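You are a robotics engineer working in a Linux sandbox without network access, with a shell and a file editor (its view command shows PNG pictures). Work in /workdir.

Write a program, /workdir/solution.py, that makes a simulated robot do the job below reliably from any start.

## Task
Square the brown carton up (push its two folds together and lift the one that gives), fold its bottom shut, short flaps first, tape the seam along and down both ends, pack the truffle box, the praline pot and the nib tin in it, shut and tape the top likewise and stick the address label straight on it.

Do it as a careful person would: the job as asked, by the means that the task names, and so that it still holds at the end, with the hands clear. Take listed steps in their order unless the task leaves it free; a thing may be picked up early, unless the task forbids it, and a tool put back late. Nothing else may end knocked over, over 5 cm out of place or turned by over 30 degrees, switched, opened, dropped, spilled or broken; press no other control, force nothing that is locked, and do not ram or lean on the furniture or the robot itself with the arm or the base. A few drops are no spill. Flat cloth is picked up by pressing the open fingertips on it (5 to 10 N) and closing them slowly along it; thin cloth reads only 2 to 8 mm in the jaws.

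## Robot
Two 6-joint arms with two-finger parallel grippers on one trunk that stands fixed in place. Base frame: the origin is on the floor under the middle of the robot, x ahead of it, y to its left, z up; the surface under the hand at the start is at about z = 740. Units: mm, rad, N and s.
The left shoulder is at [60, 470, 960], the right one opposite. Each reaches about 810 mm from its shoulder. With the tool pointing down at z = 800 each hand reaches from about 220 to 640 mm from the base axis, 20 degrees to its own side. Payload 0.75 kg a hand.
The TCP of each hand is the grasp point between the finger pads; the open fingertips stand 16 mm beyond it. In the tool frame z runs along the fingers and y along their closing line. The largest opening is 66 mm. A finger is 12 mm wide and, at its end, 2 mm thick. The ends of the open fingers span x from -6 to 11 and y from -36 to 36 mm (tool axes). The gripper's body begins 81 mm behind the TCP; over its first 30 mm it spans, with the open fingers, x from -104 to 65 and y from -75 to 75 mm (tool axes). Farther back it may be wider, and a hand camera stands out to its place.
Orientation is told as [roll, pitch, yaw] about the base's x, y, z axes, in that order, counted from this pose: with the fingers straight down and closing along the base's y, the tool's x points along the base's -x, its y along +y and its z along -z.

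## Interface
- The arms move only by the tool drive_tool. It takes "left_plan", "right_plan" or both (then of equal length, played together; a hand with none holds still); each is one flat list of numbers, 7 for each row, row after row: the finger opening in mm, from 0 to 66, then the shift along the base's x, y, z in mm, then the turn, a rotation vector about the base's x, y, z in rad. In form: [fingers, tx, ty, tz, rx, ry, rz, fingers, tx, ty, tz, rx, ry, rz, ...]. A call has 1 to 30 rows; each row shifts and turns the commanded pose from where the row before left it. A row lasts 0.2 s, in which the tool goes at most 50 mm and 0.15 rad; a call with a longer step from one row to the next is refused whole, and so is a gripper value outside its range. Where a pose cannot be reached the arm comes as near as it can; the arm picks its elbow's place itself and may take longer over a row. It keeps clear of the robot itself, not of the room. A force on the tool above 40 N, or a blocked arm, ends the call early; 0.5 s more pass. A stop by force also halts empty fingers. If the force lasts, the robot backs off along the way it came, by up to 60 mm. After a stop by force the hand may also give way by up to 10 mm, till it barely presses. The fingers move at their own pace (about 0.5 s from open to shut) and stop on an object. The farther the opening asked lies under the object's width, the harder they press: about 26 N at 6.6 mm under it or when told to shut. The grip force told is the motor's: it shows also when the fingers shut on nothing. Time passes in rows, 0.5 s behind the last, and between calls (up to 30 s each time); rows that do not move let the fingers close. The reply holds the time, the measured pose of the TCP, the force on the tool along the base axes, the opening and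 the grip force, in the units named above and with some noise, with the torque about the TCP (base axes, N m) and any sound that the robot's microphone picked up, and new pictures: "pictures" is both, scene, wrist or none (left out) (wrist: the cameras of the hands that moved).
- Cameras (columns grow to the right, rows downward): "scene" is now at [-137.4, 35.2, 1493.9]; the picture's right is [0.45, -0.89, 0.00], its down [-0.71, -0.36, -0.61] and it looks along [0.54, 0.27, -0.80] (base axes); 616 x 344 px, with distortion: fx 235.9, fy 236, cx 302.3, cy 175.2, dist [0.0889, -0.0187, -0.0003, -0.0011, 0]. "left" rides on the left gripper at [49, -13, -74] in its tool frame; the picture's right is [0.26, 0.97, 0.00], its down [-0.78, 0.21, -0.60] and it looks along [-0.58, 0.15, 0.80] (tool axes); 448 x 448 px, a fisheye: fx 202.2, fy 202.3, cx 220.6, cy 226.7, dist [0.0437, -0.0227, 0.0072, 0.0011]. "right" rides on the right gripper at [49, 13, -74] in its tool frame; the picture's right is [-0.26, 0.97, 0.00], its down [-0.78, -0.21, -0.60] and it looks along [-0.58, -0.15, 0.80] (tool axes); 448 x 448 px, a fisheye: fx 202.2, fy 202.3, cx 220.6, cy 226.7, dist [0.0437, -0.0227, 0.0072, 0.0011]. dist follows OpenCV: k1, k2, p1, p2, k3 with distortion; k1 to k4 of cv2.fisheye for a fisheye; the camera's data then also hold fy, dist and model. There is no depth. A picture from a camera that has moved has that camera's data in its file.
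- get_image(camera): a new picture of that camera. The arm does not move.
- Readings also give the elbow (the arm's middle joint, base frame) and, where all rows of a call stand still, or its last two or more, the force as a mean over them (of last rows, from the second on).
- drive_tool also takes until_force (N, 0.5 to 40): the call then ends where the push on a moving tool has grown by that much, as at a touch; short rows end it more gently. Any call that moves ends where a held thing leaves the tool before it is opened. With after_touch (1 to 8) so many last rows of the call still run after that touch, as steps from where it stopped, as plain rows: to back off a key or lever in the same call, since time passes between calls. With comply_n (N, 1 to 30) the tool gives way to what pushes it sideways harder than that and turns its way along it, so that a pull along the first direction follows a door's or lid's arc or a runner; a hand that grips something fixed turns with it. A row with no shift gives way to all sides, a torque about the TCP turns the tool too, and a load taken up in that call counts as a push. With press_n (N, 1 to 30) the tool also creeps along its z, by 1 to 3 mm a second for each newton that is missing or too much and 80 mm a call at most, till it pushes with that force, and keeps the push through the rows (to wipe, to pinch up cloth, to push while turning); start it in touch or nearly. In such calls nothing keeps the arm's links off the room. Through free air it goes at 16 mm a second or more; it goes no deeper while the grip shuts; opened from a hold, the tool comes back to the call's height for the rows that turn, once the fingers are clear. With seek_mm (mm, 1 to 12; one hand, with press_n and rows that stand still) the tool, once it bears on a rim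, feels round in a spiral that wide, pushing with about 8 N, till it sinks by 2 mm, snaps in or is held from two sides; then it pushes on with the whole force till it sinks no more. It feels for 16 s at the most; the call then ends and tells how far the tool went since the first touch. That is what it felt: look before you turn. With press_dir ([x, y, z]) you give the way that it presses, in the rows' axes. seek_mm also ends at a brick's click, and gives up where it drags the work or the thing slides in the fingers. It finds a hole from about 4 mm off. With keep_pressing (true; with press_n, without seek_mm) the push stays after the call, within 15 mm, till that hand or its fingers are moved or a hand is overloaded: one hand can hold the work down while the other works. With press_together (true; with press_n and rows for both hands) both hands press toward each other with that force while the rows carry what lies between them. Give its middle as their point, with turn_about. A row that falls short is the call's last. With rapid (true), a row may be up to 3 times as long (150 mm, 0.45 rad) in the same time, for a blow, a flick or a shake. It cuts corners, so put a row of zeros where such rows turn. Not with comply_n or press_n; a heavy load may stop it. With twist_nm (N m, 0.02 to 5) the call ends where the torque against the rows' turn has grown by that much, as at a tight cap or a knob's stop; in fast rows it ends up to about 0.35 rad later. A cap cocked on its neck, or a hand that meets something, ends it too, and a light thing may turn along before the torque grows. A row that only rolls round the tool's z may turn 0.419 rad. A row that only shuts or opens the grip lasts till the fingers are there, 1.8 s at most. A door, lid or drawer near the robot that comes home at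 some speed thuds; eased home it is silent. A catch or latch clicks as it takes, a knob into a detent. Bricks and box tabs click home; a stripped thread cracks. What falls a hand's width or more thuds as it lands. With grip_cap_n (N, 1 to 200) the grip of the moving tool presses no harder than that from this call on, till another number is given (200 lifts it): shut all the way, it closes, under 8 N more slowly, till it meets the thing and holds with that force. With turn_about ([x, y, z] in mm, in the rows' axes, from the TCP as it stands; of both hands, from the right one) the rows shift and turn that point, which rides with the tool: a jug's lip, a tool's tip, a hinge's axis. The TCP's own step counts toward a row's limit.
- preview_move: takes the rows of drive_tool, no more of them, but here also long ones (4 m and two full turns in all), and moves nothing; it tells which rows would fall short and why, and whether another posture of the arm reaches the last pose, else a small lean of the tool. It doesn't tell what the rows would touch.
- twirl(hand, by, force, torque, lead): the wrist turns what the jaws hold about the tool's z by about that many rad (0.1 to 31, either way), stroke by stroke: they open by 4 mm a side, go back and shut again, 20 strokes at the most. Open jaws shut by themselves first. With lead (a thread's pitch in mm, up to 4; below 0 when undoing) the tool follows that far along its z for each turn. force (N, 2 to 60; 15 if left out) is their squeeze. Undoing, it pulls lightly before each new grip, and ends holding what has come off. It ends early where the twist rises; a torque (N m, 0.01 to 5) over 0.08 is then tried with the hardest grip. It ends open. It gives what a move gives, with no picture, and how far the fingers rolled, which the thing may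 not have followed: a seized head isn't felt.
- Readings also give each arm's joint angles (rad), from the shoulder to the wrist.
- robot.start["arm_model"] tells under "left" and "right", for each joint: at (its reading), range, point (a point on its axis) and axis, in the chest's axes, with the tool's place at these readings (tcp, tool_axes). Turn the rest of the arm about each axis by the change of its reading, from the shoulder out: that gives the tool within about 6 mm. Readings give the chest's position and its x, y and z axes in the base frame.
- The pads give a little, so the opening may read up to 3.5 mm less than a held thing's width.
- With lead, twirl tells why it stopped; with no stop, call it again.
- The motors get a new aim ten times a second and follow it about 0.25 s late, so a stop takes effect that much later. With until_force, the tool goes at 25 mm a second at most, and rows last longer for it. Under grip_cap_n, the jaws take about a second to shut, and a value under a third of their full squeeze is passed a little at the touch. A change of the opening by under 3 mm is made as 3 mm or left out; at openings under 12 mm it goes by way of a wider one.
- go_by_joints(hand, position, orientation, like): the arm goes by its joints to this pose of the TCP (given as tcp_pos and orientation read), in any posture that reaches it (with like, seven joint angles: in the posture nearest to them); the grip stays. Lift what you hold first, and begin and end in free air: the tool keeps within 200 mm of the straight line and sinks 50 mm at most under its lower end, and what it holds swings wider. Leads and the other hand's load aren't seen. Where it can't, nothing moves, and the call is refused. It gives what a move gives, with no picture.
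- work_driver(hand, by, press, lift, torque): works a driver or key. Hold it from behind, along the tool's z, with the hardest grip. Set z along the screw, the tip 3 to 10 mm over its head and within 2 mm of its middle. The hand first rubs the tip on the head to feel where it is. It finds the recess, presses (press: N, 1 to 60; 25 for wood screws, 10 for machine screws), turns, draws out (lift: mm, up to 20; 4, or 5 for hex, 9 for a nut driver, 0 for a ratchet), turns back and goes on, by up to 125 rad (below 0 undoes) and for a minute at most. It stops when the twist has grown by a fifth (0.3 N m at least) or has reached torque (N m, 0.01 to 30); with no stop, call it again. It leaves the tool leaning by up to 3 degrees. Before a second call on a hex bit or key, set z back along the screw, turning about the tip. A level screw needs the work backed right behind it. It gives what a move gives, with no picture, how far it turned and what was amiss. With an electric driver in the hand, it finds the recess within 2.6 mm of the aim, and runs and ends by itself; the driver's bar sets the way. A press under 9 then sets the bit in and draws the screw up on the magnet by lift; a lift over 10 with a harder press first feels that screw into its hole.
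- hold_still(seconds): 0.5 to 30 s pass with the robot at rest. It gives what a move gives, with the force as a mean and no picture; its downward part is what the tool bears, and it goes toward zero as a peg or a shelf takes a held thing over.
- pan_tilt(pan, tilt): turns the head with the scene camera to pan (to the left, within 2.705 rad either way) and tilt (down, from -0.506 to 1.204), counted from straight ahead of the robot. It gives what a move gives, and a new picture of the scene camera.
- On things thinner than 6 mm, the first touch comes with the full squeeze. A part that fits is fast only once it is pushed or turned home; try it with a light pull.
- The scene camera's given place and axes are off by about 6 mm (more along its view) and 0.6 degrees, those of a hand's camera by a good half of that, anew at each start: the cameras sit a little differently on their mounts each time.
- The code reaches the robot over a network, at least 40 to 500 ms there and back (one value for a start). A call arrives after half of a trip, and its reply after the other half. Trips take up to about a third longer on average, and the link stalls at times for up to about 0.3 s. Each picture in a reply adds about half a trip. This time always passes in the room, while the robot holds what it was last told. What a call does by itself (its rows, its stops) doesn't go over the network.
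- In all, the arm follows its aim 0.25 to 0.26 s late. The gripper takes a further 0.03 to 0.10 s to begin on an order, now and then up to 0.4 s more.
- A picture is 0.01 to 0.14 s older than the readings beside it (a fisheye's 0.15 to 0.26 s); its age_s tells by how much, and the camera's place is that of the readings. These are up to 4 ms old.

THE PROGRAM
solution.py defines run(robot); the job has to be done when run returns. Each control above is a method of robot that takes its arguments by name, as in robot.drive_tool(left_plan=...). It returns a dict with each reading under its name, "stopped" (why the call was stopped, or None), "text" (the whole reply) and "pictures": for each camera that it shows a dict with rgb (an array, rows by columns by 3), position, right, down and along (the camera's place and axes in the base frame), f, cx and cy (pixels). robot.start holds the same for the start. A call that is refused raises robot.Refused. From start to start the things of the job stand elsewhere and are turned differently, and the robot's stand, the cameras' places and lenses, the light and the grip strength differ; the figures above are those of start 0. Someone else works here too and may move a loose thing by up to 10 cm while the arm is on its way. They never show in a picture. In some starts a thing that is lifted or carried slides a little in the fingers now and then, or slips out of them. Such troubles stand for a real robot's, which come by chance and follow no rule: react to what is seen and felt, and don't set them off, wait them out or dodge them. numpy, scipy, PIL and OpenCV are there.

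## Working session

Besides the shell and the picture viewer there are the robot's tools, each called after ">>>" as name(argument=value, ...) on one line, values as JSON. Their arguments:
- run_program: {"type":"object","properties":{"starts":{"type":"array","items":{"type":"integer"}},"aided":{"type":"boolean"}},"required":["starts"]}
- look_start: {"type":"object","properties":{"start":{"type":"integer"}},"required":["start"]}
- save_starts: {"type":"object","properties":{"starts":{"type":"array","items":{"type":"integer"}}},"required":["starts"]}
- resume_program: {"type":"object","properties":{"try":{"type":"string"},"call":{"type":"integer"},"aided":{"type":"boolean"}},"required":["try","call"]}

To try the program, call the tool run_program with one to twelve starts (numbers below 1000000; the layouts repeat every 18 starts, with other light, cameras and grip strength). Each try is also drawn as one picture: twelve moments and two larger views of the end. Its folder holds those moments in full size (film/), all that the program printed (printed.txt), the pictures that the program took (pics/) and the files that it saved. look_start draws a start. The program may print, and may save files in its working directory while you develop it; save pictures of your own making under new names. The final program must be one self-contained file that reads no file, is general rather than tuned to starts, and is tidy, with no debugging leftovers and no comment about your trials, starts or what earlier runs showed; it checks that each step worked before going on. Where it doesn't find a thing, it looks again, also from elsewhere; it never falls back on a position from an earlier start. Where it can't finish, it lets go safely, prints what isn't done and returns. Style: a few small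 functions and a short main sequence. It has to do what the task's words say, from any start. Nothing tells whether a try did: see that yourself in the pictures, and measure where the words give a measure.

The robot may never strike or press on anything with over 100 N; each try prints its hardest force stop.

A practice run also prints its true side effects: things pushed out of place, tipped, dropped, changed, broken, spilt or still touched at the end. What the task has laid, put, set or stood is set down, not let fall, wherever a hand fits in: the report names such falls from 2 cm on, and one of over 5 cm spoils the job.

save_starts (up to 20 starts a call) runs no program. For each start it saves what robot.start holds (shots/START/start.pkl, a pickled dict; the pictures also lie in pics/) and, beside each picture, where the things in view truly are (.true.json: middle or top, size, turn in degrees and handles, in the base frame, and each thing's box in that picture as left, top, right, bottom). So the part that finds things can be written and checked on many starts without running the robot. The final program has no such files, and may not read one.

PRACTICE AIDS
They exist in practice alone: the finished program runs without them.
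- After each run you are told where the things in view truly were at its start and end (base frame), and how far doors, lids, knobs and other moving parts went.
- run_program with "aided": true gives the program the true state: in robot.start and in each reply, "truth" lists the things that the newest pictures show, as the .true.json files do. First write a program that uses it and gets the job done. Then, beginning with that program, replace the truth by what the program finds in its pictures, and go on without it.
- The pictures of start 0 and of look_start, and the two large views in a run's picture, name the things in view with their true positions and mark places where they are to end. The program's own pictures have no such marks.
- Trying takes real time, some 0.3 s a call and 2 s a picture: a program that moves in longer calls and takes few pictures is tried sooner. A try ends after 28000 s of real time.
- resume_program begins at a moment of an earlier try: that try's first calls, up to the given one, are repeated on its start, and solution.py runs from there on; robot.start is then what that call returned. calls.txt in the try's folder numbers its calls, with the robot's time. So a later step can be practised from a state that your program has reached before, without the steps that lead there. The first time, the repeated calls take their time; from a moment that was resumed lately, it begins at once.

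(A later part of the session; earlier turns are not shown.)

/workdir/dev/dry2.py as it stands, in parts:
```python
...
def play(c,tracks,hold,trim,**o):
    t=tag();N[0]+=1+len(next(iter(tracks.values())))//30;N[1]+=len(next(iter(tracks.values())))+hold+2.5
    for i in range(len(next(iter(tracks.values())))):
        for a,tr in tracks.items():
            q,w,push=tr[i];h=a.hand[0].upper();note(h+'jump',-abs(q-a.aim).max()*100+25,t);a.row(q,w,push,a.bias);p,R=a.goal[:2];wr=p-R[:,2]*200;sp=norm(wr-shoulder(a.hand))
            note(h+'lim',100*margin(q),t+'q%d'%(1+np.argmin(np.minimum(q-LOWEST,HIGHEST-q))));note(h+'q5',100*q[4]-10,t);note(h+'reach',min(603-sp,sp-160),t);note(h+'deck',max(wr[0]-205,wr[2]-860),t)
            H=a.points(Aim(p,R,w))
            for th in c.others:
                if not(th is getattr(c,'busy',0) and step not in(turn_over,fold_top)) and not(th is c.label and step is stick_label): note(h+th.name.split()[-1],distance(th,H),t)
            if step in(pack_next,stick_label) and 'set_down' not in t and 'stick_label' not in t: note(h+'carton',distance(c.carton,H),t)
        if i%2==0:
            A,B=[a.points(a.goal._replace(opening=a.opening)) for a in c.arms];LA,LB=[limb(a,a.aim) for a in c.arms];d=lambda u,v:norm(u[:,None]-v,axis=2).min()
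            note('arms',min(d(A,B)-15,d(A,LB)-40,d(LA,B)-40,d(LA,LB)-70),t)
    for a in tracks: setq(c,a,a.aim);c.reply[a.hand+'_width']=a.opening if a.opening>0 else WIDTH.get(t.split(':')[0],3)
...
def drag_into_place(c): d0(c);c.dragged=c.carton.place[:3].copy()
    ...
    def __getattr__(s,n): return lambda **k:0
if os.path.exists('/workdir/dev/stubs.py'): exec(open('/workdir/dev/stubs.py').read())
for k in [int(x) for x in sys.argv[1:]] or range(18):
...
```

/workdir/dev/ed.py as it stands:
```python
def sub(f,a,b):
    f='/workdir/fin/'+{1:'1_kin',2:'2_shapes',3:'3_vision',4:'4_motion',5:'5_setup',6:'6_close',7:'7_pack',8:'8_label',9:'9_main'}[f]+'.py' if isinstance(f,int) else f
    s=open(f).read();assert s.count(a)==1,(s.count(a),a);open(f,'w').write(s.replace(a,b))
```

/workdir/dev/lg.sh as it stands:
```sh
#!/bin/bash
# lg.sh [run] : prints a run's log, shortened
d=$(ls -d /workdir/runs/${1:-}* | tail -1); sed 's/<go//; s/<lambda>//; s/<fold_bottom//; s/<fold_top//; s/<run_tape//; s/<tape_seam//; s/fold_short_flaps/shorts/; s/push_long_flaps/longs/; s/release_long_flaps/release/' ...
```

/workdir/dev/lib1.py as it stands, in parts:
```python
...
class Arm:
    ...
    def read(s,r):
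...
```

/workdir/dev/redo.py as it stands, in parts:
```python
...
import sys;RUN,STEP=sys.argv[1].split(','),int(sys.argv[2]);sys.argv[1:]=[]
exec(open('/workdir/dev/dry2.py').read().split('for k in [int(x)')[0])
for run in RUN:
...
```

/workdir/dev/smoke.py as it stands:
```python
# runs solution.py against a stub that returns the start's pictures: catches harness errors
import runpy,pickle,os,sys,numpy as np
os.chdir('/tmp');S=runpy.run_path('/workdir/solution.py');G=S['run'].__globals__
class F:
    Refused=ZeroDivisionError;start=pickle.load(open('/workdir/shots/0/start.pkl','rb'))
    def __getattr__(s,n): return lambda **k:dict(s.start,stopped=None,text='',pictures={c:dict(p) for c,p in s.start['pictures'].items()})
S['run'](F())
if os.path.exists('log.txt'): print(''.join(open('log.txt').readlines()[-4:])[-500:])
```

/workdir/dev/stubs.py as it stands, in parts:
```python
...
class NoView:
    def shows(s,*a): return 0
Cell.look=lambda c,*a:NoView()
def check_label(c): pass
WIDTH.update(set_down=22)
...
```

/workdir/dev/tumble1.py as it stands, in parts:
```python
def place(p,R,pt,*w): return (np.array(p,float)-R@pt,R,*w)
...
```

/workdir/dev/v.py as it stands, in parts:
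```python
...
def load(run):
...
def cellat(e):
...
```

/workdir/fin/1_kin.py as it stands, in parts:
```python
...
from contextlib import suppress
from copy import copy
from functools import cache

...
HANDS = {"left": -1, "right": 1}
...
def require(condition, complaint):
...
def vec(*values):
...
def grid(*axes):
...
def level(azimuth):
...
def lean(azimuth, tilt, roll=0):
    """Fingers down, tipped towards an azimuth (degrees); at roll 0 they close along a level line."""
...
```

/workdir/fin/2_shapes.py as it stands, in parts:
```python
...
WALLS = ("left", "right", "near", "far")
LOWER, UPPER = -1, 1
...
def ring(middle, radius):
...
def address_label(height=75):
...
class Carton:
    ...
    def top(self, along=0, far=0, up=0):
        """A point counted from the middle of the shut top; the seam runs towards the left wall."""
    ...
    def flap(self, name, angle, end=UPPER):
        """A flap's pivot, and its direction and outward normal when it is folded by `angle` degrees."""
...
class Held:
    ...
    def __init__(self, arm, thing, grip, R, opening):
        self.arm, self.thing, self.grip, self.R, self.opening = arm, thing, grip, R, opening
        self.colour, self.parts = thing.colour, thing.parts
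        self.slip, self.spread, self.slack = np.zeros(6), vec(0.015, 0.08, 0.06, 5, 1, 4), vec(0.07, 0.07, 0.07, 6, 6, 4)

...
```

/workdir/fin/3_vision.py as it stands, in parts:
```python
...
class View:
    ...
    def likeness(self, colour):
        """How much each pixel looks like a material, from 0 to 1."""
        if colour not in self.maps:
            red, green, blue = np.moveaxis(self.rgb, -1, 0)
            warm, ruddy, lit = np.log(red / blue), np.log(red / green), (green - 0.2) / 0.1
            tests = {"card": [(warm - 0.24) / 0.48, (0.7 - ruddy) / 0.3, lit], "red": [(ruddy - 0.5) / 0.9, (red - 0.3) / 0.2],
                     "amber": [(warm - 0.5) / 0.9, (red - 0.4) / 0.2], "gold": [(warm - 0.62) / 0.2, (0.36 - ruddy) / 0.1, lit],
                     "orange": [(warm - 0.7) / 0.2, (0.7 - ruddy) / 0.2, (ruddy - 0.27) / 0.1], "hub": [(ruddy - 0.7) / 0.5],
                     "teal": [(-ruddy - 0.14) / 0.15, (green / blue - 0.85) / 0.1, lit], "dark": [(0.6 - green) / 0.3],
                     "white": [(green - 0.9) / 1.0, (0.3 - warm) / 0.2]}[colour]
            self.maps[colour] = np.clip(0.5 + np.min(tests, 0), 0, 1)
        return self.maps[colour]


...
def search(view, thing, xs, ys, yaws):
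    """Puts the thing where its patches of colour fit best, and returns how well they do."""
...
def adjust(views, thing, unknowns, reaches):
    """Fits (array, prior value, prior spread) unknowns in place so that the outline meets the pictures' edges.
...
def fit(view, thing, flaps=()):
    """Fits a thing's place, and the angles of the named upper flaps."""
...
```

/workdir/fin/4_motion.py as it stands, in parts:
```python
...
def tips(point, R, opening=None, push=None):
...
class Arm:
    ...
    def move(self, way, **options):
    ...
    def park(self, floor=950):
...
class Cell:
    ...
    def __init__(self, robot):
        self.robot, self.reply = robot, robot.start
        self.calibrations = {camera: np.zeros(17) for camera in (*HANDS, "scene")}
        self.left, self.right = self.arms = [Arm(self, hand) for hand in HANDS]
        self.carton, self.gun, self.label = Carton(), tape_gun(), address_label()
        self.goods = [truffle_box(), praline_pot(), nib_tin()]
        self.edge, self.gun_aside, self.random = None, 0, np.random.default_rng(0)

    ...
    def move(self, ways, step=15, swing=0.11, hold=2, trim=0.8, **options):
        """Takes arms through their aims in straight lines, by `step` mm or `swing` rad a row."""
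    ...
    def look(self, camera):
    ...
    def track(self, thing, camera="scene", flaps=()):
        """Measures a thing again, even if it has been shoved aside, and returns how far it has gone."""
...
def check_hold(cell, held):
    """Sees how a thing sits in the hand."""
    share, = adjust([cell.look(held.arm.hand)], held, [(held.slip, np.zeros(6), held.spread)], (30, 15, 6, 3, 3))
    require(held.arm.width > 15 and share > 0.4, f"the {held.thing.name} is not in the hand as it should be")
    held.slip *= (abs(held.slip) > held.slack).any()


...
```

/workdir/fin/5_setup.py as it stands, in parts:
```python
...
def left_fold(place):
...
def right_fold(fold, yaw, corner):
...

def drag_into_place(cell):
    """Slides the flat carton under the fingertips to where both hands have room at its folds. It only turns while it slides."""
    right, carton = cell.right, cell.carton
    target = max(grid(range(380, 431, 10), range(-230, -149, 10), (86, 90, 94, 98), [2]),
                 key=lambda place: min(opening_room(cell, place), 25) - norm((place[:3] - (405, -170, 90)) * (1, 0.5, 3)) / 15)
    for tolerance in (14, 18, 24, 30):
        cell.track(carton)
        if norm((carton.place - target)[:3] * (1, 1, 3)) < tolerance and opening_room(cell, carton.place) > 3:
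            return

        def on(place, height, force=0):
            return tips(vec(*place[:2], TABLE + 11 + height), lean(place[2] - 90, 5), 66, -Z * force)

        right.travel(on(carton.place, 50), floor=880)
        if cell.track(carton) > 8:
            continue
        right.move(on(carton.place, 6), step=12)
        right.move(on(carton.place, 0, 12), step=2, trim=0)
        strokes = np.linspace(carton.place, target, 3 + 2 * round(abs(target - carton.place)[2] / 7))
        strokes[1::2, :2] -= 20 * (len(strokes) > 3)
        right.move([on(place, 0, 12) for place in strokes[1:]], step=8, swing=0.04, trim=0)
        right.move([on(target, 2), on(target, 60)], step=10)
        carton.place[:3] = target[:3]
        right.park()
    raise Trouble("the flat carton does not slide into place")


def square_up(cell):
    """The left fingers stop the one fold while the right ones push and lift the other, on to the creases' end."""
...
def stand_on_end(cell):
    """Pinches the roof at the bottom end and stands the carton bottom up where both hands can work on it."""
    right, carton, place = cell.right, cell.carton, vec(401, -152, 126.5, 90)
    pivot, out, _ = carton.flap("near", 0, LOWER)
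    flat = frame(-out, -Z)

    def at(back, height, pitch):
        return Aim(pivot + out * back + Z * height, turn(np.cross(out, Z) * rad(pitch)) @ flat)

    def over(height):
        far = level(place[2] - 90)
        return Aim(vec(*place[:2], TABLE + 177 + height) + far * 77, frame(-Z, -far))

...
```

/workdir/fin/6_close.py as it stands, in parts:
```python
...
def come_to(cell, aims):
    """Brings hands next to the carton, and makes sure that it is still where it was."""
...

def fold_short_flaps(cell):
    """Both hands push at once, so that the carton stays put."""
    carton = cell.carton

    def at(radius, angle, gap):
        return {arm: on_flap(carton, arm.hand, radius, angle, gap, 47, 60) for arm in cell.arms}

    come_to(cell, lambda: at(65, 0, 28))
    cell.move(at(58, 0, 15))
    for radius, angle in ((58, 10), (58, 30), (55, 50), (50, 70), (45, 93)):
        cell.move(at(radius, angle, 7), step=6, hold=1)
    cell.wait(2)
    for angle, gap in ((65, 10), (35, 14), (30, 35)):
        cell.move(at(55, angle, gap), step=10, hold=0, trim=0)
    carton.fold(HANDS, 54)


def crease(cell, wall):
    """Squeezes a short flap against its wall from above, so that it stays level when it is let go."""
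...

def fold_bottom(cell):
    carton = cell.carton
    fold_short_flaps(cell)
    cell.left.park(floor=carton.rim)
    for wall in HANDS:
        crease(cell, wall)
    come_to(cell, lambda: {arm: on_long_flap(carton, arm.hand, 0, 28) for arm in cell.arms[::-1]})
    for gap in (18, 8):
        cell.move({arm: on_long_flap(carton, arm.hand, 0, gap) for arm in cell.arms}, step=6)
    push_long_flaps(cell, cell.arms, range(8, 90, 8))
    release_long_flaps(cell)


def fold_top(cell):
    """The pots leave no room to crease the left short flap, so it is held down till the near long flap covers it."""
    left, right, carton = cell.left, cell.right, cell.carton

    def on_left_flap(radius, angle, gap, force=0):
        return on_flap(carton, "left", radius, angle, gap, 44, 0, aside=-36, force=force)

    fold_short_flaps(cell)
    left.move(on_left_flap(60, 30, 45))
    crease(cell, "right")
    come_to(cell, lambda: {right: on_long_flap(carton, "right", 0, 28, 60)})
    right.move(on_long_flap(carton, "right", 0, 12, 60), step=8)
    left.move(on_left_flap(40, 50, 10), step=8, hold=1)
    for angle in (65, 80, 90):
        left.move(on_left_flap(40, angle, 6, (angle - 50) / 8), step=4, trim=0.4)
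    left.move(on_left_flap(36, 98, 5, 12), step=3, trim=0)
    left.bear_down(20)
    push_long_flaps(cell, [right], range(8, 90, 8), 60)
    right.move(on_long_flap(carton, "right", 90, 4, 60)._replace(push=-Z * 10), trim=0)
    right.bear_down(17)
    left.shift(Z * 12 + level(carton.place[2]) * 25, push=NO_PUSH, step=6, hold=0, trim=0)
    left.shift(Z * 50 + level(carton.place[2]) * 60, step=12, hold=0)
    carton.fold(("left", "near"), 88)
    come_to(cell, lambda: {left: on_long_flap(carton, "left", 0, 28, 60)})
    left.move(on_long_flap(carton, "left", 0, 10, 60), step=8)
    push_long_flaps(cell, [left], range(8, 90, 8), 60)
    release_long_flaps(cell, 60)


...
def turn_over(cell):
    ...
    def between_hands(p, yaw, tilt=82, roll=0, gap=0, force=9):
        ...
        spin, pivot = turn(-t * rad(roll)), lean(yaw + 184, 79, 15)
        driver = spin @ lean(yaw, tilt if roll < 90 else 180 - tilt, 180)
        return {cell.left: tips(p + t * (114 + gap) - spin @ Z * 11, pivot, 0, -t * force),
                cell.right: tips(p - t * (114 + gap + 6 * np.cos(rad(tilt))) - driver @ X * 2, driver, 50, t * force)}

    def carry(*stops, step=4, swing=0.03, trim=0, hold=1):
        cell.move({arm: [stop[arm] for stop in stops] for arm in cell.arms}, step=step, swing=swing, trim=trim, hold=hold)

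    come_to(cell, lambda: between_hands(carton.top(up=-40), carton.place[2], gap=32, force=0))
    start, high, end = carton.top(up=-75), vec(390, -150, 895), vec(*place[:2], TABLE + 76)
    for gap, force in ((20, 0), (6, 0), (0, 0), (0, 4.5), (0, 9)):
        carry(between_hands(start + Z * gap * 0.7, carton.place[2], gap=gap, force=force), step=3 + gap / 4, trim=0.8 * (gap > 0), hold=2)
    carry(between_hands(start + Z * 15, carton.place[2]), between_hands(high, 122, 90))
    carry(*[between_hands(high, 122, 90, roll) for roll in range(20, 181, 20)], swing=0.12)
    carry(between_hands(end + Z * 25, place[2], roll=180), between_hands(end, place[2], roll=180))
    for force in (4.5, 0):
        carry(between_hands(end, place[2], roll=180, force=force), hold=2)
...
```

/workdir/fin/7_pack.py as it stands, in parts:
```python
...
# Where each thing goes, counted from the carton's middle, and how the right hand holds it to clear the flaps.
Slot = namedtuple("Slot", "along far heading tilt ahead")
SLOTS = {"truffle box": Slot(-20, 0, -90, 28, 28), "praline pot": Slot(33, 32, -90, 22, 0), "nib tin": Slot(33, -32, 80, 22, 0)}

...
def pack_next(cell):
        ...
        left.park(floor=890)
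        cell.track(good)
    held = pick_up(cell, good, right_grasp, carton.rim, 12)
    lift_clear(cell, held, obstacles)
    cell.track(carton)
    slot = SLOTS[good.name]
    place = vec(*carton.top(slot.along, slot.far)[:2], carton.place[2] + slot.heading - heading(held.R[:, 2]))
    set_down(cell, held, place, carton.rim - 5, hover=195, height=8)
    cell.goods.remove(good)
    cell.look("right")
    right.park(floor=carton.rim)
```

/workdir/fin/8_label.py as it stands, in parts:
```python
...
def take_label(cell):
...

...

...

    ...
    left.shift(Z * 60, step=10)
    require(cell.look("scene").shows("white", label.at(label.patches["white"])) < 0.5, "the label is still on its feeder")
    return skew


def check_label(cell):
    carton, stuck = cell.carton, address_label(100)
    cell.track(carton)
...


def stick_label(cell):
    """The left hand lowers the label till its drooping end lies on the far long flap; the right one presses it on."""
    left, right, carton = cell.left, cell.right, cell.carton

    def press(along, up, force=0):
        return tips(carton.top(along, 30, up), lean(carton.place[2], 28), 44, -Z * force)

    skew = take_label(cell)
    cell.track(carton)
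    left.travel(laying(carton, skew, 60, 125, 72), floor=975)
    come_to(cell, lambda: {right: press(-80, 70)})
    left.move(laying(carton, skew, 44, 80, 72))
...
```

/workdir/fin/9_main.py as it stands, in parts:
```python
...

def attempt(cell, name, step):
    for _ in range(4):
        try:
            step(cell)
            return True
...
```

View /tmp/m.png

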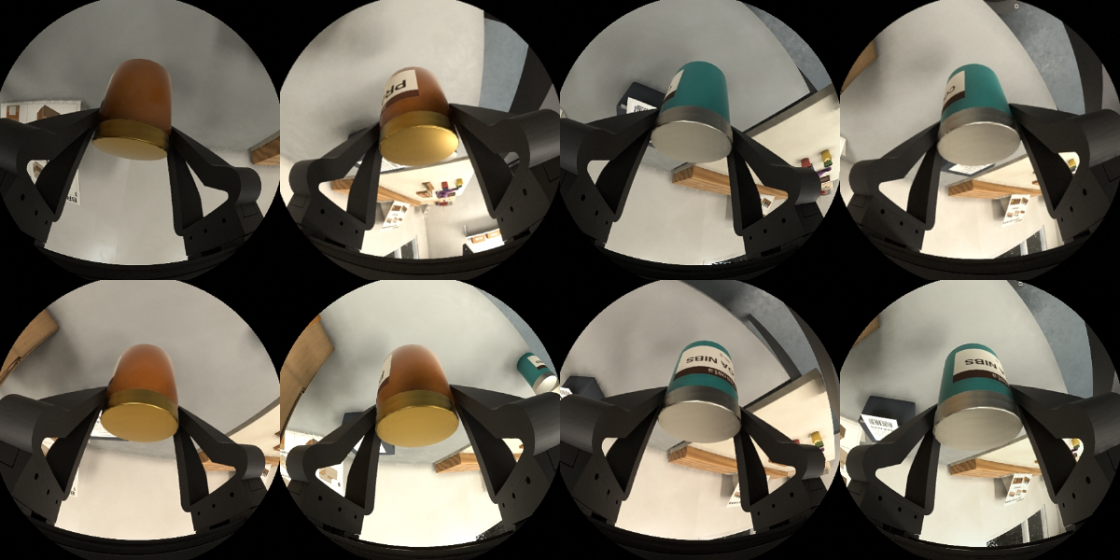

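```bash
cd /workdir && python3 - <<'E'
exec(open('/workdir/dev/ed.py').read())
sub(1,"from copy import copy\n","from copy import copy, deepcopy\n")
sub(2,"vec(0.07, 0.07, 0.07, 6, 6, 4)","vec(0.1, 0.1, 0.1, 8, 8, 8)")
sub(3,'''"white": [(green - 0.9) / 1.0, (0.3 - warm) / 0.2]}[colour]''','''"white": [(green - 0.9) / 1.0, (0.3 - warm) / 0.2], "steel": [(0.38 - warm) / 0.2, lit]}[colour]''')
sub(4,'''    share, = adjust([cell.look(held.arm.hand)], held, [(held.slip, np.zeros(6), held.spread)], (30, 15, 6, 3, 3))
    require(held.arm.width > 15 and share > 0.4, f"the {held.thing.name} is not in the hand as it should be")
''','''    require(held.arm.width > 15, f"the {held.thing.name} has slipped out")
    view, before = cell.look(held.arm.hand), held.slip.copy()
    for reaches, enough in (((8, 5, 3, 3), 0.75), ((30, 15, 6, 3, 3), 0.55)):
        if adjust([view], held, [(held.slip, np.zeros(6), held.spread)], reaches) > enough:
            break
        held.slip[:] = before
''')
sub(4,"self.edge, self.gun_aside, self.random = None, 0, np.random.default_rng(0)","self.edge, self.gun_aside, self.label_taken, self.random = None, 0, False, np.random.default_rng(0)")
# squaring
sub(5,'''    drag_into_place(cell)
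    fold, yaw = left_fold(carton.place), carton.place[2]
    along = level(yaw)

    def stop(gap, height, tilt=2, force=0):
        return tips(fold + along * gap + Z * height, lean(yaw + 180, tilt), 66, -Z * force)

    def lift(corner, bite, height):
        return tips(right_fold(fold, yaw, corner) + along * bite + Z * height, lean(yaw, 26), 66)
''','''    if carton.place[3] > 80:
        return
    if carton.place[3] < 8:
        drag_into_place(cell)
    fold, yaw, opened = left_fold(carton.place), carton.place[2], carton.place[3] - 2
    along = level(yaw)

    def stop(gap, height, tilt=2, force=0):
        return tips(fold + along * gap + Z * height, lean(yaw + 180, max(tilt, opened - 44)), 66, -Z * force)

    def lift(corner, bite, height):
        return tips(right_fold(fold, yaw, max(corner, opened)) + along * bite + Z * height, lean(yaw, 26), 66)
''')
sub(5,'''    pivot, out, _ = carton.flap("near", 0, LOWER)
''','''    if carton.standing:
        return
    square_up(cell)
    pivot, out, _ = carton.flap("near", 0, LOWER)
''')
# folding
sub(6,'''def fold_bottom(cell):
    carton = cell.carton
    fold_short_flaps(cell)
    cell.left.park(floor=carton.rim)
    for wall in HANDS:
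        crease(cell, wall)
    come_to(''','''def fold_long_flaps(cell):
    carton = cell.carton
    come_to(''')
sub(6,'''def fold_top(cell):''','''def fold_bottom(cell):
    if cell.carton.flaps["near", UPPER] < 25:
        fold_short_flaps(cell)
        cell.left.park(floor=cell.carton.rim)
        for wall in HANDS:
            crease(cell, wall)
    fold_long_flaps(cell)


def fold_top(cell):''')
sub(6,'''    fold_short_flaps(cell)
    left.move(on_left_flap(60, 30, 45))''','''    if carton.flaps["near", UPPER] > 25:
        return fold_long_flaps(cell)
    fold_short_flaps(cell)
    left.move(on_left_flap(60, 30, 45))''')
sub(6,'''    come_to(cell, lambda: between_hands(''','''    if carton.flaps["far", LOWER] > 45:
        return
    come_to(cell, lambda: between_hands(''')
# packing
sub(7,'''Slot = namedtuple("Slot", "along far heading tilt ahead")
SLOTS = {"truffle box": Slot(-20, 0, -90, 28, 28), "praline pot": Slot(33, 32, -90, 22, 0), "nib tin": Slot(33, -32, 80, 22, 0)}''',
'''Slot = namedtuple("Slot", "along far heading tilt ahead top")
SLOTS = {"truffle box": Slot(-20, 0, -90, 28, 28, "red"), "praline pot": Slot(33, 32, -90, 22, 0, "gold"),
         "nib tin": Slot(33, -32, 80, 22, 0, "steel")}''')
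sub(7,'''    cell.goods.remove(good)
    cell.look("right")
    right.park(floor=carton.rim)
''','''    tops = good.at(grid((-20, 0, 20), (-20, 0, 20), [good.size[2] + 8]))[:, None] + ring(0 * Z, 14)
    require(cell.look("right").shows(slot.top, tops).max() > 0.5, f"the {good.name} does not stand in the carton")
    right.park(floor=carton.rim)
    cell.goods.remove(good)
''')
# label
sub(8,'''"the label is still on its feeder")
''','''"the label is still on its feeder")
    cell.label_taken = True
''')
s=open('/workdir/fin/8_label.py').read()
a=s.index('def check_label');b=s.index('def stick_label')
s=s[:a]+s[b:].replace('def stick_label','def lay_label').replace("    check_label(cell)\n","")+'''

def stick_label(cell):
    carton, stuck = cell.carton, address_label(100)
    if not cell.label_taken:
        lay_label(cell)
    cell.track(carton)
    stuck.place[:] = *carton.top(0, 30)[:2], carton.place[2]
    require(fit(cell.look("scene"), stuck) > 0.4, "the label does not lie flat on the carton")
    require(abs(stuck.place[2] - carton.place[2]) < 6, "the label is not straight")
'''
open('/workdir/fin/8_label.py','w').write(s)
sub(9,'''def attempt(cell, name, step):
    for _ in range(4):
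        try:
''','''def take_stock(cell):
    """Measures the carton afresh, whatever its corners and its flaps have done."""
    carton, view = cell.carton, cell.look("scene")
    options = [(fit(view, carton) + 0.1, carton)]
    lying = [(corner, 0, 0, 0) for corner in range(2, 103, 20)]
    standing = [(90, 0, 0, 0), (90, 70, 0, 0), (90, 88, 52, 0), (90, 88, 52, 52), (90, 90, 90, 90)]
    for corner, short, near, far in standing if carton.standing else lying:
        guess = deepcopy(carton)
        guess.place[3], guess.spread[3] = corner, 10 * (corner > 2)
        for wall, angle in zip(WALLS, (short, short, near, far)):
            guess.fold([wall], angle)
        search(view, guess, *carton.place[:2, None] + np.arange(-150, 151, 8), carton.yaws)
        options.append((fit(view, guess), guess))
    cell.carton = max(options, key=lambda option: option[0])[1]


def attempt(cell, name, step):
    for tries in range(4):
        try:
            if tries:
                take_stock(cell)
''')
sub('/workdir/dev/stubs.py',"def shows(s,*a): return 0","def shows(s,c,p): return np.ones(1)*(c!='white')")
sub('/workdir/dev/stubs.py',"def check_label(c): pass","def fit(*a): return 1")
sub('/workdir/dev/dry2.py',"'stick_label' not in t","'lay_label' not in t")
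E
M=4 python3 dev/dry2.py 1 8 10 11 12 | sed 's/[LR]jump=[-0-9]*([a-z_:0-9]*) //g' | cut -c1-300
cat > /tmp/a.py <<'E'
exec(open('/workdir/dev/v.py').read())
for e in load('077_start9'):
    if e.get('call')=='get_image' and 'scene' in e['pictures'] and e['tag'].split('<')[1:2] in (['square_up'],['release_long_flaps'],['turn_over'],['stand_on_end'],['check_tape']):
        c,v=cellat(e);c.look=lambda *a:v;fit(v,c.carton);p=c.carton.place.round();c.carton.place[:3]+=40,-30,8;c.carton.place[3]=50 if not c.carton.standing else 90;c.carton.fold(WALLS,30*c.carton.standing)
        t=time.time();take_stock(c);print(e['tag'][6:],p,c.carton.place.round(),[int(c.carton.flaps[w,1][0]) for w in WALLS],round(time.time()-t))
E
python3 /tmp/a.py
```

```text
1 skew 5 
8 skew 5 
10 skew 5 
11 skew 5 
12 skew 5 
square_up [ 404. -173.   93.    2.] [ 404. -173.   93.    2.] [0, 0, 0, 0] 1
square_up [ 412. -211.   89.   99.] [ 412. -211.   89.   99.] [0, 0, 0, 0] 1
square_up [ 408. -199.   89.   91.] [ 409. -199.   89.   91.] [0, 0, 0, 0] 1
stand_on_end [ 407. -199.   89.   92.] [ 411. -224.   91.   72.] [0, 0, 0, 0] 1
stand_on_end [ 408. -148.  127.   91.] [ 408. -148.  127.   90.] [0, 0, 0, 0] 1
release_long_flaps [ 410. -152.  127.   92.] [ 410. -152.  127.   92.] [88, 88, 52, 52] 1
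check_tape [ 407. -152.  127.   93.] [ 407. -152.  127.   93.] [90, 90, 90, 90] 1
turn_over [ 393. -162.  124.   88.] [ 393. -163.  124.   87.] [0, 0, 0, 0] 1
release_long_flaps [ 392. -159.  123.   88.] [ 392. -159.  123.   88.] [88, 88, 52, 52] 1
check_tape [ 392. -159.  123.   88.] [ 392. -159.  123.   88.] [90, 90, 90, 90] 1
```

```bash
cd /workdir
python3 dev/build.py 0 12 && python3 dev/smoke.py | tail -3
```

```text
216 travel<park L[297,175,1094] e[-23,-255,34] F[1,0,0] w66.0 
== end call 216 cpu 16
```

>>> run_program(starts=[5,8,11,15], aided=true)

```text
start 5: the program ran to its end; ended at 1218 s after 557 calls; force stops 0; side effects: none; picture: runs/078_start5/film.png
truly, at the start (base frame, mm): brown carton middle [507.0, -53.0, 742.0], turned -90.0 degrees; truffle box middle [505.0, 219.0, 757.0], turned 112.0 degrees; brown carton inside top [465.0, -53.0, 818.0], turned -90.0 degrees; praline pot middle [396.0, 134.0, 773.0], turned 70.0 degrees; nib tin middle [405.0, 275.0, 776.0], turned -57.0 degrees; address label middle [680.0, 173.0, 815.0], turned -54.0 degrees; brown carton left bottom flap middle [425.0, -18.0, 748.0], turned to 0.0 degrees (shut 90.0, open 0.0); brown carton front bottom flap middle [421.0, -54.0, 742.0], turned to 0.0 degrees (shut 90.0, open 0.0); brown carton back bottom flap middle [422.0, -203.0, 751.0], turned to 0.0 degrees (shut 90.0, open 0.0); brown carton left wall middle [507.0, -18.0, 748.0], turned to 2.0 degrees (shut 90.0, open 0.0); brown carton back wall middle [508.0, -203.0, 751.0], turned to 178.0 degrees (shut 90.0, open 0.0); label feeder middle [701.0, 188.0, 777.0], turned -54.0 degrees; brown carton left top flap middle [589.0, -17.0, 748.0], turned to 0.0 degrees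 (shut 90.0, open 0.0); brown carton front top flap middle [594.0, -52.0, 742.0], turned to 0.0 degrees (shut 90.0, open 0.0); brown carton back top flap middle [594.0, -202.0, 751.0], turned to 0.0 degrees (shut 90.0, open 0.0)
truly, at the end (base frame, mm): brown carton middle [444.0, -163.0, 790.0], turned 0.0 degrees; truffle box middle [471.0, -246.0, 763.0], turned -94.0 degrees; praline pot middle [423.0, -208.0, 779.0], turned 74.0 degrees; address label middle [680.0, 173.0, 815.0], turned -54.0 degrees; brown carton back top flap middle [445.0, -315.0, 876.0], turned to 1.9 degrees (shut 90.0, open 0.0); brown carton left top flap middle [366.0, -239.0, 854.0], turned to 59.3 degrees (shut 90.0, open 0.0); brown carton back wall middle [445.0, -316.0, 790.0], turned to 90.4 degrees (shut 90.0, open 0.0); brown carton left wall middle [333.0, -240.0, 790.0], turned to 89.6 degrees (shut 90.0, open 0.0); brown carton front top flap middle [444.0, -164.0, 876.0], turned to 1.4 degrees (shut 90.0, open 0.0); brown carton right top flap middle [519.0, -240.0, 841.0], turned to 79.3 degrees (shut 90.0, open 0.0); brown carton right wall middle [557.0, -240.0, 790.0], turned to 89.6 degrees (shut 90.0, open 0.0); brown carton front bottom flap middle [444.0, -201.0, 742.0], turned to 90.0 degrees (shut 90.0, open 0.0); brown carton right bottom flap middle [518.0, -240.0, 745.0], turned to 89.7 degrees (shut 90.0, open 0.0)
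truly, parts that move: brown carton left bottom flap turns from 90 (shut) to 0 (open) degrees: 0 at the start, 0 to 148.6 on the way, 89.7 at the end; brown carton front bottom flap turns from 90 (shut) to 0 (open) degrees: 0 at the start, 0 to 90.3 on the way, 90 at the end; brown carton back bottom flap turns from 90 (shut) to 0 (open) degrees: 0 at the start, 0 to 90.3 on the way, 90 at the end; brown carton left wall turns from 90 (shut) to 0 (open) degrees: 2 at the start, 2 to 135 on the way, 89.6 at the end; brown carton back wall turns from 90 (shut) to 0 (open) degrees: 178 at the start, 45 to 178 on the way, 90.4 at the end; brown carton left top flap turns from 90 (shut) to 0 (open) degrees: 0 at the start, 0 to 100 on the way, 59.3 at the end; brown carton front top flap turns from 90 (shut) to 0 (open) degrees: 0 at the start, -1.5 to 4.9 on the way, 1.4 at the end; brown carton back top flap turns from 90 (shut) to 0 (open) degrees: 0 at the start, -3.5 to 15.2 on the way, 1.9 at the end
Trouble with taping the bottom: the tape gun has left its path.
Trouble with folding the top: a move was stopped (stopped in row 3 (left hand): the arm was blocked; the commanded pose is now the measured one).
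Trouble with folding the top: a move was stopped (stopped in row 3 (left hand): the arm was blocked; the commanded pose is now the measured one).
Trouble with folding the top: a move was stopped (stopped in row 3 (left hand): the arm was blocked; the commanded pose is now the measured one).
Trouble with folding the top: the carton is not to be seen as it should be.
Not done: folding the top, taping the top, sticking the label on.

start 8: the program ran to its end; ended at 1350 s after 618 calls; force stops 0; side effects: none; picture: runs/078_start8/film.png
truly, at the start (base frame, mm): truffle box middle [490.0, 204.0, 757.0], turned -55.0 degrees; brown carton inside top [463.0, -99.0, 818.0], turned -101.0 degrees; praline pot middle [381.0, 294.0, 773.0], turned -32.0 degrees; nib tin middle [379.0, 129.0, 776.0], turned 10.0 degrees; address label middle [634.0, 168.0, 815.0], turned -81.0 degrees; brown carton front bottom flap middle [420.0, -91.0, 742.0], turned to 0.0 degrees (shut 90.0, open 0.0); brown carton left bottom flap middle [430.0, -57.0, 748.0], turned to 0.0 degrees (shut 90.0, open 0.0); brown carton back bottom flap middle [392.0, -238.0, 751.0], turned to 0.0 degrees (shut 90.0, open 0.0); brown carton left wall middle [511.0, -73.0, 748.0], turned to 2.0 degrees (shut 90.0, open 0.0); brown carton back wall middle [476.0, -254.0, 751.0], turned to 178.0 degrees (shut 90.0, open 0.0); brown carton left top flap middle [592.0, -88.0, 748.0], turned to 0.0 degrees (shut 90.0, open 0.0); brown carton front top flap middle [589.0, -123.0, 742.0], turned to 0.0 degrees (shut 90.0, open 0.0); brown carton back top flap middle [561.0, -271.0, 751.0], turned to 0.0 degrees (shut 90.0, open 0.0)
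truly, at the end (base frame, mm): brown carton middle [452.0, -121.0, 790.0], turned -58.0 degrees; address label middle [414.0, -144.0, 840.0], turned -149.0 degrees; brown carton right top flap middle [426.0, -227.0, 834.0], turned to 89.9 degrees (shut 90.0, open 0.0); brown carton back top flap middle [357.0, -186.0, 838.0], turned to 90.2 degrees (shut 90.0, open 0.0); brown carton right wall middle [447.0, -259.0, 790.0], turned to 87.9 degrees (shut 90.0, open 0.0); brown carton back wall middle [324.0, -207.0, 790.0], turned to 92.1 degrees (shut 90.0, open 0.0); red tape gun middle [484.0, -480.0, 769.0], turned 6.0 degrees; brown carton front top flap middle [419.0, -141.0, 838.0], turned to 90.2 degrees (shut 90.0, open 0.0); brown carton left top flap middle [350.0, -100.0, 834.0], turned to 89.9 degrees (shut 90.0, open 0.0)
truly, parts that move: brown carton front bottom flap turns from 90 (shut) to 0 (open) degrees: 0 at the start, 0 to 90.3 on the way, 90 at the end; brown carton left bottom flap turns from 90 (shut) to 0 (open) degrees: 0 at the start, 0 to 150.8 on the way, 89.7 at the end; brown carton back bottom flap turns from 90 (shut) to 0 (open) degrees: 0 at the start, 0 to 90.3 on the way, 90 at the end; brown carton left wall turns from 90 (shut) to 0 (open) degrees: 2 at the start, 2 to 135 on the way, 87.9 at the end; brown carton back wall turns from 90 (shut) to 0 (open) degrees: 178 at the start, 45 to 178 on the way, 92.1 at the end; brown carton left top flap turns from 90 (shut) to 0 (open) degrees: 0 at the start, -0.8 to 99.8 on the way, 89.9 at the end; brown carton front top flap turns from 90 (shut) to 0 (open) degrees: 0 at the start, 0 to 90.3 on the way, 90.2 at the end; brown carton back top flap turns from 90 (shut) to 0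 (open) degrees: 0 at the start, -0.6 to 90.4 on the way, 90.2 at the end
Trouble with squaring the carton up: the carton is not to be seen as it should be.

start 11: the program ran to its end; ended at 1388 s after 609 calls; force stops 0; side effects: none; picture: runs/078_start11/film.png
truly, at the start (base frame, mm): truffle box middle [507.0, 217.0, 757.0], turned -117.0 degrees; brown carton inside top [422.0, -63.0, 818.0], turned -100.0 degrees; praline pot middle [444.0, 95.0, 773.0], turned 75.0 degrees; nib tin middle [348.0, 224.0, 776.0], turned -139.0 degrees; address label middle [615.0, 150.0, 815.0], turned -90.0 degrees; brown carton front bottom flap middle [378.0, -55.0, 742.0], turned to 0.0 degrees (shut 90.0, open 0.0); brown carton left bottom flap middle [388.0, -22.0, 748.0], turned to 0.0 degrees (shut 90.0, open 0.0); brown carton back bottom flap middle [351.0, -203.0, 751.0], turned to 0.0 degrees (shut 90.0, open 0.0); brown carton left wall middle [469.0, -36.0, 748.0], turned to 2.0 degrees (shut 90.0, open 0.0); brown carton back wall middle [436.0, -218.0, 751.0], turned to 178.0 degrees (shut 90.0, open 0.0); brown carton left top flap middle [551.0, -51.0, 748.0], turned to 0.0 degrees (shut 90.0, open 0.0); brown carton front top flap middle [548.0, -86.0, 742.0], turned to 0.0 degrees (shut 90.0, open 0.0); brown carton back top flap middle [521.0, -234.0, 751.0], turned to 0.0 degrees (shut 90.0, open 0.0); label feeder middle [641.0, 150.0, 777.0], turned -90.0 degrees
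truly, at the end (base frame, mm): brown carton middle [442.0, -112.0, 790.0], turned -57.0 degrees; brown carton inside top [378.0, -154.0, 748.0], turned -57.0 degrees; address label middle [406.0, -136.0, 840.0], turned -148.0 degrees; brown carton right top flap middle [418.0, -219.0, 834.0], turned to 89.9 degrees (shut 90.0, open 0.0); brown carton back top flap middle [349.0, -180.0, 838.0], turned to 90.2 degrees (shut 90.0, open 0.0); brown carton right wall middle [440.0, -250.0, 790.0], turned to 87.5 degrees (shut 90.0, open 0.0); brown carton back wall middle [317.0, -201.0, 790.0], turned to 92.5 degrees (shut 90.0, open 0.0); red tape gun middle [508.0, -512.0, 769.0], turned 8.0 degrees; brown carton front top flap middle [410.0, -133.0, 838.0], turned to 90.2 degrees (shut 90.0, open 0.0); brown carton left top flap middle [340.0, -94.0, 834.0], turned to 89.9 degrees (shut 90.0, open 0.0)
truly, parts that move: brown carton front bottom flap turns from 90 (shut) to 0 (open) degrees: 0 at the start, -1.2 to 90.3 on the way, 90 at the end; brown carton left bottom flap turns from 90 (shut) to 0 (open) degrees: 0 at the start, 0 to 146.3 on the way, 89.7 at the end; brown carton back bottom flap turns from 90 (shut) to 0 (open) degrees: 0 at the start, -2.8 to 90.3 on the way, 90 at the end; brown carton left wall turns from 90 (shut) to 0 (open) degrees: 2 at the start, 2 to 135 on the way, 87.5 at the end; brown carton back wall turns from 90 (shut) to 0 (open) degrees: 178 at the start, 45 to 178 on the way, 92.5 at the end; brown carton left top flap turns from 90 (shut) to 0 (open) degrees: 0 at the start, -1 to 99.8 on the way, 89.9 at the end; brown carton front top flap turns from 90 (shut) to 0 (open) degrees: 0 at the start, -0.4 to 90.3 on the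 way, 90.2 at the end; brown carton back top flap turns from 90 (shut) to 0 (open) degrees: 0 at the start, 0 to 90.4 on the way, 90.2 at the end

start 15: the program ran to its end; ended at 630 s after 287 calls; force stops 0; side effects: none; picture: runs/078_start15/film.png
truly, at the start (base frame, mm): brown carton middle [430.0, -105.0, 742.0], turned -90.0 degrees; truffle box middle [485.0, 156.0, 757.0], turned 97.0 degrees; brown carton inside top [388.0, -105.0, 818.0], turned -90.0 degrees; praline pot middle [336.0, 164.0, 773.0], turned -71.0 degrees; nib tin middle [350.0, 289.0, 776.0], turned 134.0 degrees; address label middle [565.0, 150.0, 815.0], turned -90.0 degrees; brown carton left bottom flap middle [348.0, -70.0, 748.0], turned to 0.0 degrees (shut 90.0, open 0.0); brown carton front bottom flap middle [344.0, -105.0, 742.0], turned to 0.0 degrees (shut 90.0, open 0.0); brown carton left wall middle [430.0, -70.0, 748.0], turned to 2.0 degrees (shut 90.0, open 0.0); brown carton back bottom flap middle [344.0, -255.0, 751.0], turned to 0.0 degrees (shut 90.0, open 0.0); label feeder middle [591.0, 150.0, 777.0], turned -90.0 degrees; brown carton left top flap middle [512.0, -70.0, 748.0], turned to 0.0 degrees (shut 90.0, open 0.0); brown carton back wall middle [430.0, -255.0, 751.0], turned to 178.0 degrees (shut 90.0, open 0.0); brown carton front top flap middle [516.0, -105.0, 742.0], turned to 0.0 degrees (shut 90.0, open 0.0); brown carton back top flap middle [516.0, -255.0, 751.0], turned to 0.0 degrees (shut 90.0, open 0.0)
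truly, at the end (base frame, mm): brown carton middle [334.0, -189.0, 864.0], turned -54.0 degrees; truffle box middle [485.0, 156.0, 757.0], turned 97.0 degrees; brown carton inside top [397.0, -144.0, 906.0], turned -54.0 degrees; praline pot middle [336.0, 164.0, 773.0], turned -71.0 degrees; nib tin middle [350.0, 289.0, 776.0], turned 134.0 degrees; address label middle [565.0, 150.0, 815.0], turned -90.0 degrees; brown carton left wall middle [332.0, -54.0, 864.0], turned to 89.5 degrees (shut 90.0, open 0.0); brown carton left top flap middle [332.0, -54.0, 782.0], turned to -0.0 degrees (shut 90.0, open 0.0); brown carton left bottom flap middle [354.0, -85.0, 908.0], turned to 89.9 degrees (shut 90.0, open 0.0); brown carton front bottom flap middle [365.0, -167.0, 912.0], turned to 90.2 degrees (shut 90.0, open 0.0); brown carton back bottom flap middle [429.0, -123.0, 912.0], turned to 90.3 degrees (shut 90.0, open 0.0); brown carton back wall middle [460.0, -100.0, 864.0], turned to 90.5 degrees (shut 90.0, open 0.0); brown carton front top flap middle [335.0, -188.0, 778.0], turned to 1.4 degrees (shut 90.0, open 0.0); brown carton back top flap middle [459.0, -101.0, 778.0], turned to 1.3 degrees (shut 90.0, open 0.0); brown carton right bottom flap middle [440.0, -204.0, 908.0], turned to 89.9 degrees (shut 90.0, open 0.0); brown carton right wall middle [462.0, -235.0, 864.0], turned to 89.5 degrees (shut 90.0, open 0.0)
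truly, parts that move: brown carton left bottom flap turns from 90 (shut) to 0 (open) degrees: 0 at the start, 0 to 146 on the way, 89.9 at the end; brown carton front bottom flap turns from 90 (shut) to 0 (open) degrees: 0 at the start, 0 to 90.3 on the way, 90.2 at the end; brown carton left wall turns from 90 (shut) to 0 (open) degrees: 2 at the start, 2 to 135 on the way, 89.5 at the end; brown carton back bottom flap turns from 90 (shut) to 0 (open) degrees: 0 at the start, -0.7 to 90.3 on the way, 90.3 at the end; brown carton left top flap turns from 90 (shut) to 0 (open) degrees: 0 at the start, 0 to 0 on the way, -0 at the end; brown carton back wall turns from 90 (shut) to 0 (open) degrees: 178 at the start, 45 to 178 on the way, 90.5 at the end; brown carton front top flap turns from 90 (shut) to 0 (open) degrees: 0 at the start, -0.7 to 4.6 on the way, 1.4 at the end; brown carton back top flap turns from 90 (shut) to 0 (open) degrees: 0 at the start, -1 to 1.6 on the way, 1.3 at the end
Trouble with turning it over: a move was stopped (None).
Trouble with turning it over: a move was stopped (None).
Trouble with turning it over: a move was stopped (None).
Trouble with turning it over: a move was stopped (None).
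Not done: turning it over, packing the truffle box, packing the praline pot, packing the nib tin, folding the top, taping the top, sticking the label on.
```

```bash
cd /workdir
dev/sum.sh 078 | grep -v "^Trouble\|^Not done\|off s[01] \|>> stopped" | cut -c1-100 | head -32; dev/lg.sh 078_start15 | awk '/== step 6/{p++} p==1' | grep -v "\^\^\|^$\|~~\|^  File\|^    [a-z]" | cut -c1-330 | head -9; python3 - <<'E'
exec(open('/workdir/dev/v.py').read())
e=[e for e in load('078_start15') if 'out of reach' in e.get('text','')][0]
print([l for l in e['text'].split('\n') if 'reach' in l or 'joint angles' in l])
E
```

```text
-- 078_start11 597 == end call 609 cpu 19
 l35 r35 l35 r40
  609 fit s address label [412,-129,123] q 69 err [6.4 6.8 1.2] z840
-- 078_start15 319 == end call 287 cpu 15
  s6    >> left hand out of reach, approached as far as the arm can: row 3 (row 3: the arm would mee
  s6    >> left hand out of reach, approached as far as the arm can: row 4 (row 4: the arm would mee
  s6    >> left hand out of reach, approached as far as the arm can: row 1 (row 1: the arm would mee
  s6    >> left hand out of reach, approached as far as the arm can: row 17 (row 17: the arm would m
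  s6    >> left hand out of reach, approached as far as the arm can: row 1 (row 1: the arm would mee
  s6    >> left hand out of reach, approached as far as the arm can: row 16 (row 16: the arm would m
  s6    >> left hand out of reach, approached as far as the arm can: row 1 (row 1: the arm would mee
 l40 r40
  68 fit s address label [564,150,1] q 100 err [-0.5  0.5  0.6] z815
-- 078_start5 617 == end call 557 cpu 26
  off s5 214 fit s carton [428,-200,136,93] q 17 err [ 32.6 -42.4  15.4   6.1] z864
  s8       held [50] slip [0,0,0,1,0,-2] vs truth [-5,3,-1] tilt 0
  s8       held [53] slip [0,1,0,0,0,-2] vs truth [-5,3,0] tilt 0
  s8       held [53] slip [0,1,0,0,0,-2] vs truth [-5,3,0] tilt 0
  s8       held [8] slip [0,0,0,1,0,0] vs truth [-7,-1,-5] tilt 0
  s8       held [31] slip [0,-1,0,0,0,-4] vs truth [-7,0,-2] tilt 3
  off s10 500 fit s carton [395,-161,126,80] q 32 err [-45.7 -32.3  -7.   -9. ] z790
  off s10 500 fit s carton [451,-107,151,98] q 60 err [10.5 20.9 17.5  8.6] z790
  off s10 518 fit s carton [433,-122,137,80] q 23 err [  4.5  38.3 -25.9 -10. ] z790
  off s10 518 fit s carton [441,-178,152,86] q 33 err [ 12.6 -17.4 -10.7  -4. ] z790
  off s10 518 fit s carton [419,-174,154,81] q 49 err [ -8.7 -13.2  -8.9  -8.7] z790
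  off s10 518 fit s carton [450,-190,141,92] q 18 err [ 21.5 -29.1 -22.1   2.5] z790
  off s10 532 fit s carton [467,-239,131,87] q 16 err [ 22.1 -53.5 -43.8  -2.9] z790
  off s10 532 fit s carton [424,-226,124,98] q 25 err [-21.6 -40.2 -51.5   8.7] z790
  off s10 532 fit s carton [447,-242,124,84] q 18 err [  1.5 -56.3 -50.6  -5.3] z790
  off s10 532 fit s carton [451,-242,125,85] q 17 err [  5.7 -56.5 -50.3  -4.4] z790
  off s10 532 fit s carton [450,-241,125,85] q 19 err [  5.1 -55.7 -50.1  -4. ] z790
  off s10 547 fit s carton [448,-209,173,82] q 33 err [ -4.5  22.4 -10.3  -7.5] z790
== step 6 turning it over call 258 cpu 12
259 travel<come_to L[313,-1,1091] e[0,-3,1] F[-1,2,2] w0.0 
260 travel<come_to L[304,-17,862] e[-1,-2,-4] F[0,0,2] w0.0 
261 travel<come_to R[495,-276,875] e[0,2,1] F[-1,-1,3] w49.7 
  262 fit s carton [401,-146,126,91] q 93 err [1.7 1.4 0.2 1. ] z864
   >> left hand out of reach, approached as far as the arm can: row 3 (row 3: the arm would meet the robot's body; short by 5.0 mm and 0.0 rad)
263 carry<turn_over L[306,-20,854] e[-6,4,9] F[-1,5,4] w0.0 R[490,-271,857] e[1,-3,4] F[2,0,2] w49.7 
<run_path>.Trouble: a move was stopped (None)
264 stand_back<attempt R[470,-253,853] e[-20,18,-4] F[10,1,-6] w65.9 
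['left_joint angles: [1.258, 0.651, 0.0, 2.03, -2.803, 0.918, 2.627]', "left hand out of reach, approached as far as the arm can: row 3 (row 3: the arm would meet the robot's body; short by 5.0 mm and 0.0 rad)", 'right_joint angles: [0.047, 1.079, 0.0, 1.047, 1.171, 1.946, 0.845]']
```

```bash
cd /workdir && dev/lg.sh 078_start5 | awk '/== step 10/{p++} p==1' | grep -v "\^\^\|^$\|~~\|^  File\|^    [a-z]" | cut -c1-100 | tail -12; dev/lg.sh 078_start5 | awk '/== step 5/{p++} p==1' | grep -E "held|>>" | sed 's/  */ /g; s/ held //; s/vs truth//; s/ >> heard://; s/roller//' | tail -9; dev/lg.sh 078_start8 | awk '/== step 2/{p++} p==1' | grep -v "\^\^\|^$\|~~\|^  File\|^    [a-z]" | cut -c1-110 | tail -16
```

```text
<run_path>.Trouble: a move was stopped (stopped in row 3 (left hand): the arm was blocked; the comma
513 stand_back<attempt R[341,-167,829] e[1,1,1] F[-7,-5,0] w29.8 
514 travel<park R[326,-407,1063] e[3,5,13] F[0,-1,-4] w29.9 
515 travel<park R[323,-426,1074] e[3,4,14] F[1,0,-4] w29.9 
516 stand_back<attempt L[414,-54,891] e[-34,-28,5] F[0,-2,-3] w29.9 
517 travel<park L[285,405,1090] e[-35,-25,30] F[5,-2,2] w29.9 
  518 fit s carton [433,-122,137,80] q 23 err [  4.5  38.3 -25.9 -10. ] z790
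  518 fit s carton [441,-178,152,86] q 33 err [ 12.6 -17.4 -10.7  -4. ] z790
  518 fit s carton [419,-174,154,81] q 49 err [ -8.7 -13.2  -8.9  -8.7] z790
  518 fit s carton [424,-162,162,86] q 83 err [-4.1 -1.3 -1.3 -3.4] z790
  518 fit s carton [450,-190,141,92] q 18 err [ 21.5 -29.1 -22.1   2.5] z790
  518 fit s carton [419,-171,155,84] q 49 err [ -8.8 -10.2  -7.8  -5.5] z790
[35] slip [0,-7,7,3,0,-4]  [-122,28,-31]  [1,-36,-21]
[4] slip [0,0,0,0,0,0]  [-87,-2,18]  [17,-65,-8]
[38] slip [0,-8,7,2,0,-3]  [-103,26,2]  [1,-39,-24]
[4] slip [0,0,0,0,0,0]  [-115,1,13]  [7,-65,-15]
[38] slip [0,-8,7,3,0,-4]  [-138,30,15]  [-16,-39,-13]
[4] slip [0,0,0,0,0,0]  [-113,4,-27]  [7,-64,-15]
[35] slip [0,-7,7,3,0,-4]  [-136,31,-24]  [-16,-38,-12]
[4] slip [0,0,0,0,0,0]  [-105,3,-43]  [15,-64,-16]
[38] slip [0,-12,8,5,0,-5]  [-128,46,-29]  [-8,-24,-3]
  109 fit s carton [394,-234,131,96] q 17 err [ 14.2 -44.2  43.2   4.1] z819
  110 fit s carton [390,-234,138,97] q 21 err [ 10.1 -44.2  50.1   5. ] z819
  111 fit l carton [423,169,58,90] q 11 err [ 43.  358.7 -30.3  -1.7] z819
  112 fit r carton [488,-18,54,90] q 1 err [108.6 171.7 -34.1  -2.2] z819
<run_path>.Trouble: the carton is not to be seen as it should be
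113 stand_back<attempt R[396,-414,959] e[5,2,6] F[0,0,-4] w65.9 
114 travel<park R[325,-427,1070] e[5,3,10] F[5,0,3] w65.9 
115 stand_back<attempt L[317,430,1077] e[-1,-1,8] F[0,-1,-4] w65.9 
116 travel<park L[321,430,1066] e[1,0,6] F[1,1,3] w65.9 
  117 fit s carton [383,-223,89,90] q 15 err [  3.4 -33.2   0.9  -2.2] z819
  117 fit s carton [540,-267,86,2] q 47 err [160.5 -77.7  -2.5   0. ] z819
  117 fit s carton [480,-257,87,24] q 44 err [100.3 -67.4  -0.9 -68.4] z819
  117 fit s carton [489,-304,84,46] q 7 err [ 109.9 -114.2   -4.2  -46. ] z819
  117 fit s carton [411,-229,89,56] q 39 err [ 31.2 -39.8   0.7 -36.3] z819
  117 fit s carton [403,-231,55,95] q 15 err [ 23.2 -40.9 -33.7   3. ] z819
  117 fit s carton [384,-186,88,92] q 98 err [ 4.6  3.8  0.3 -0.5] z819
```

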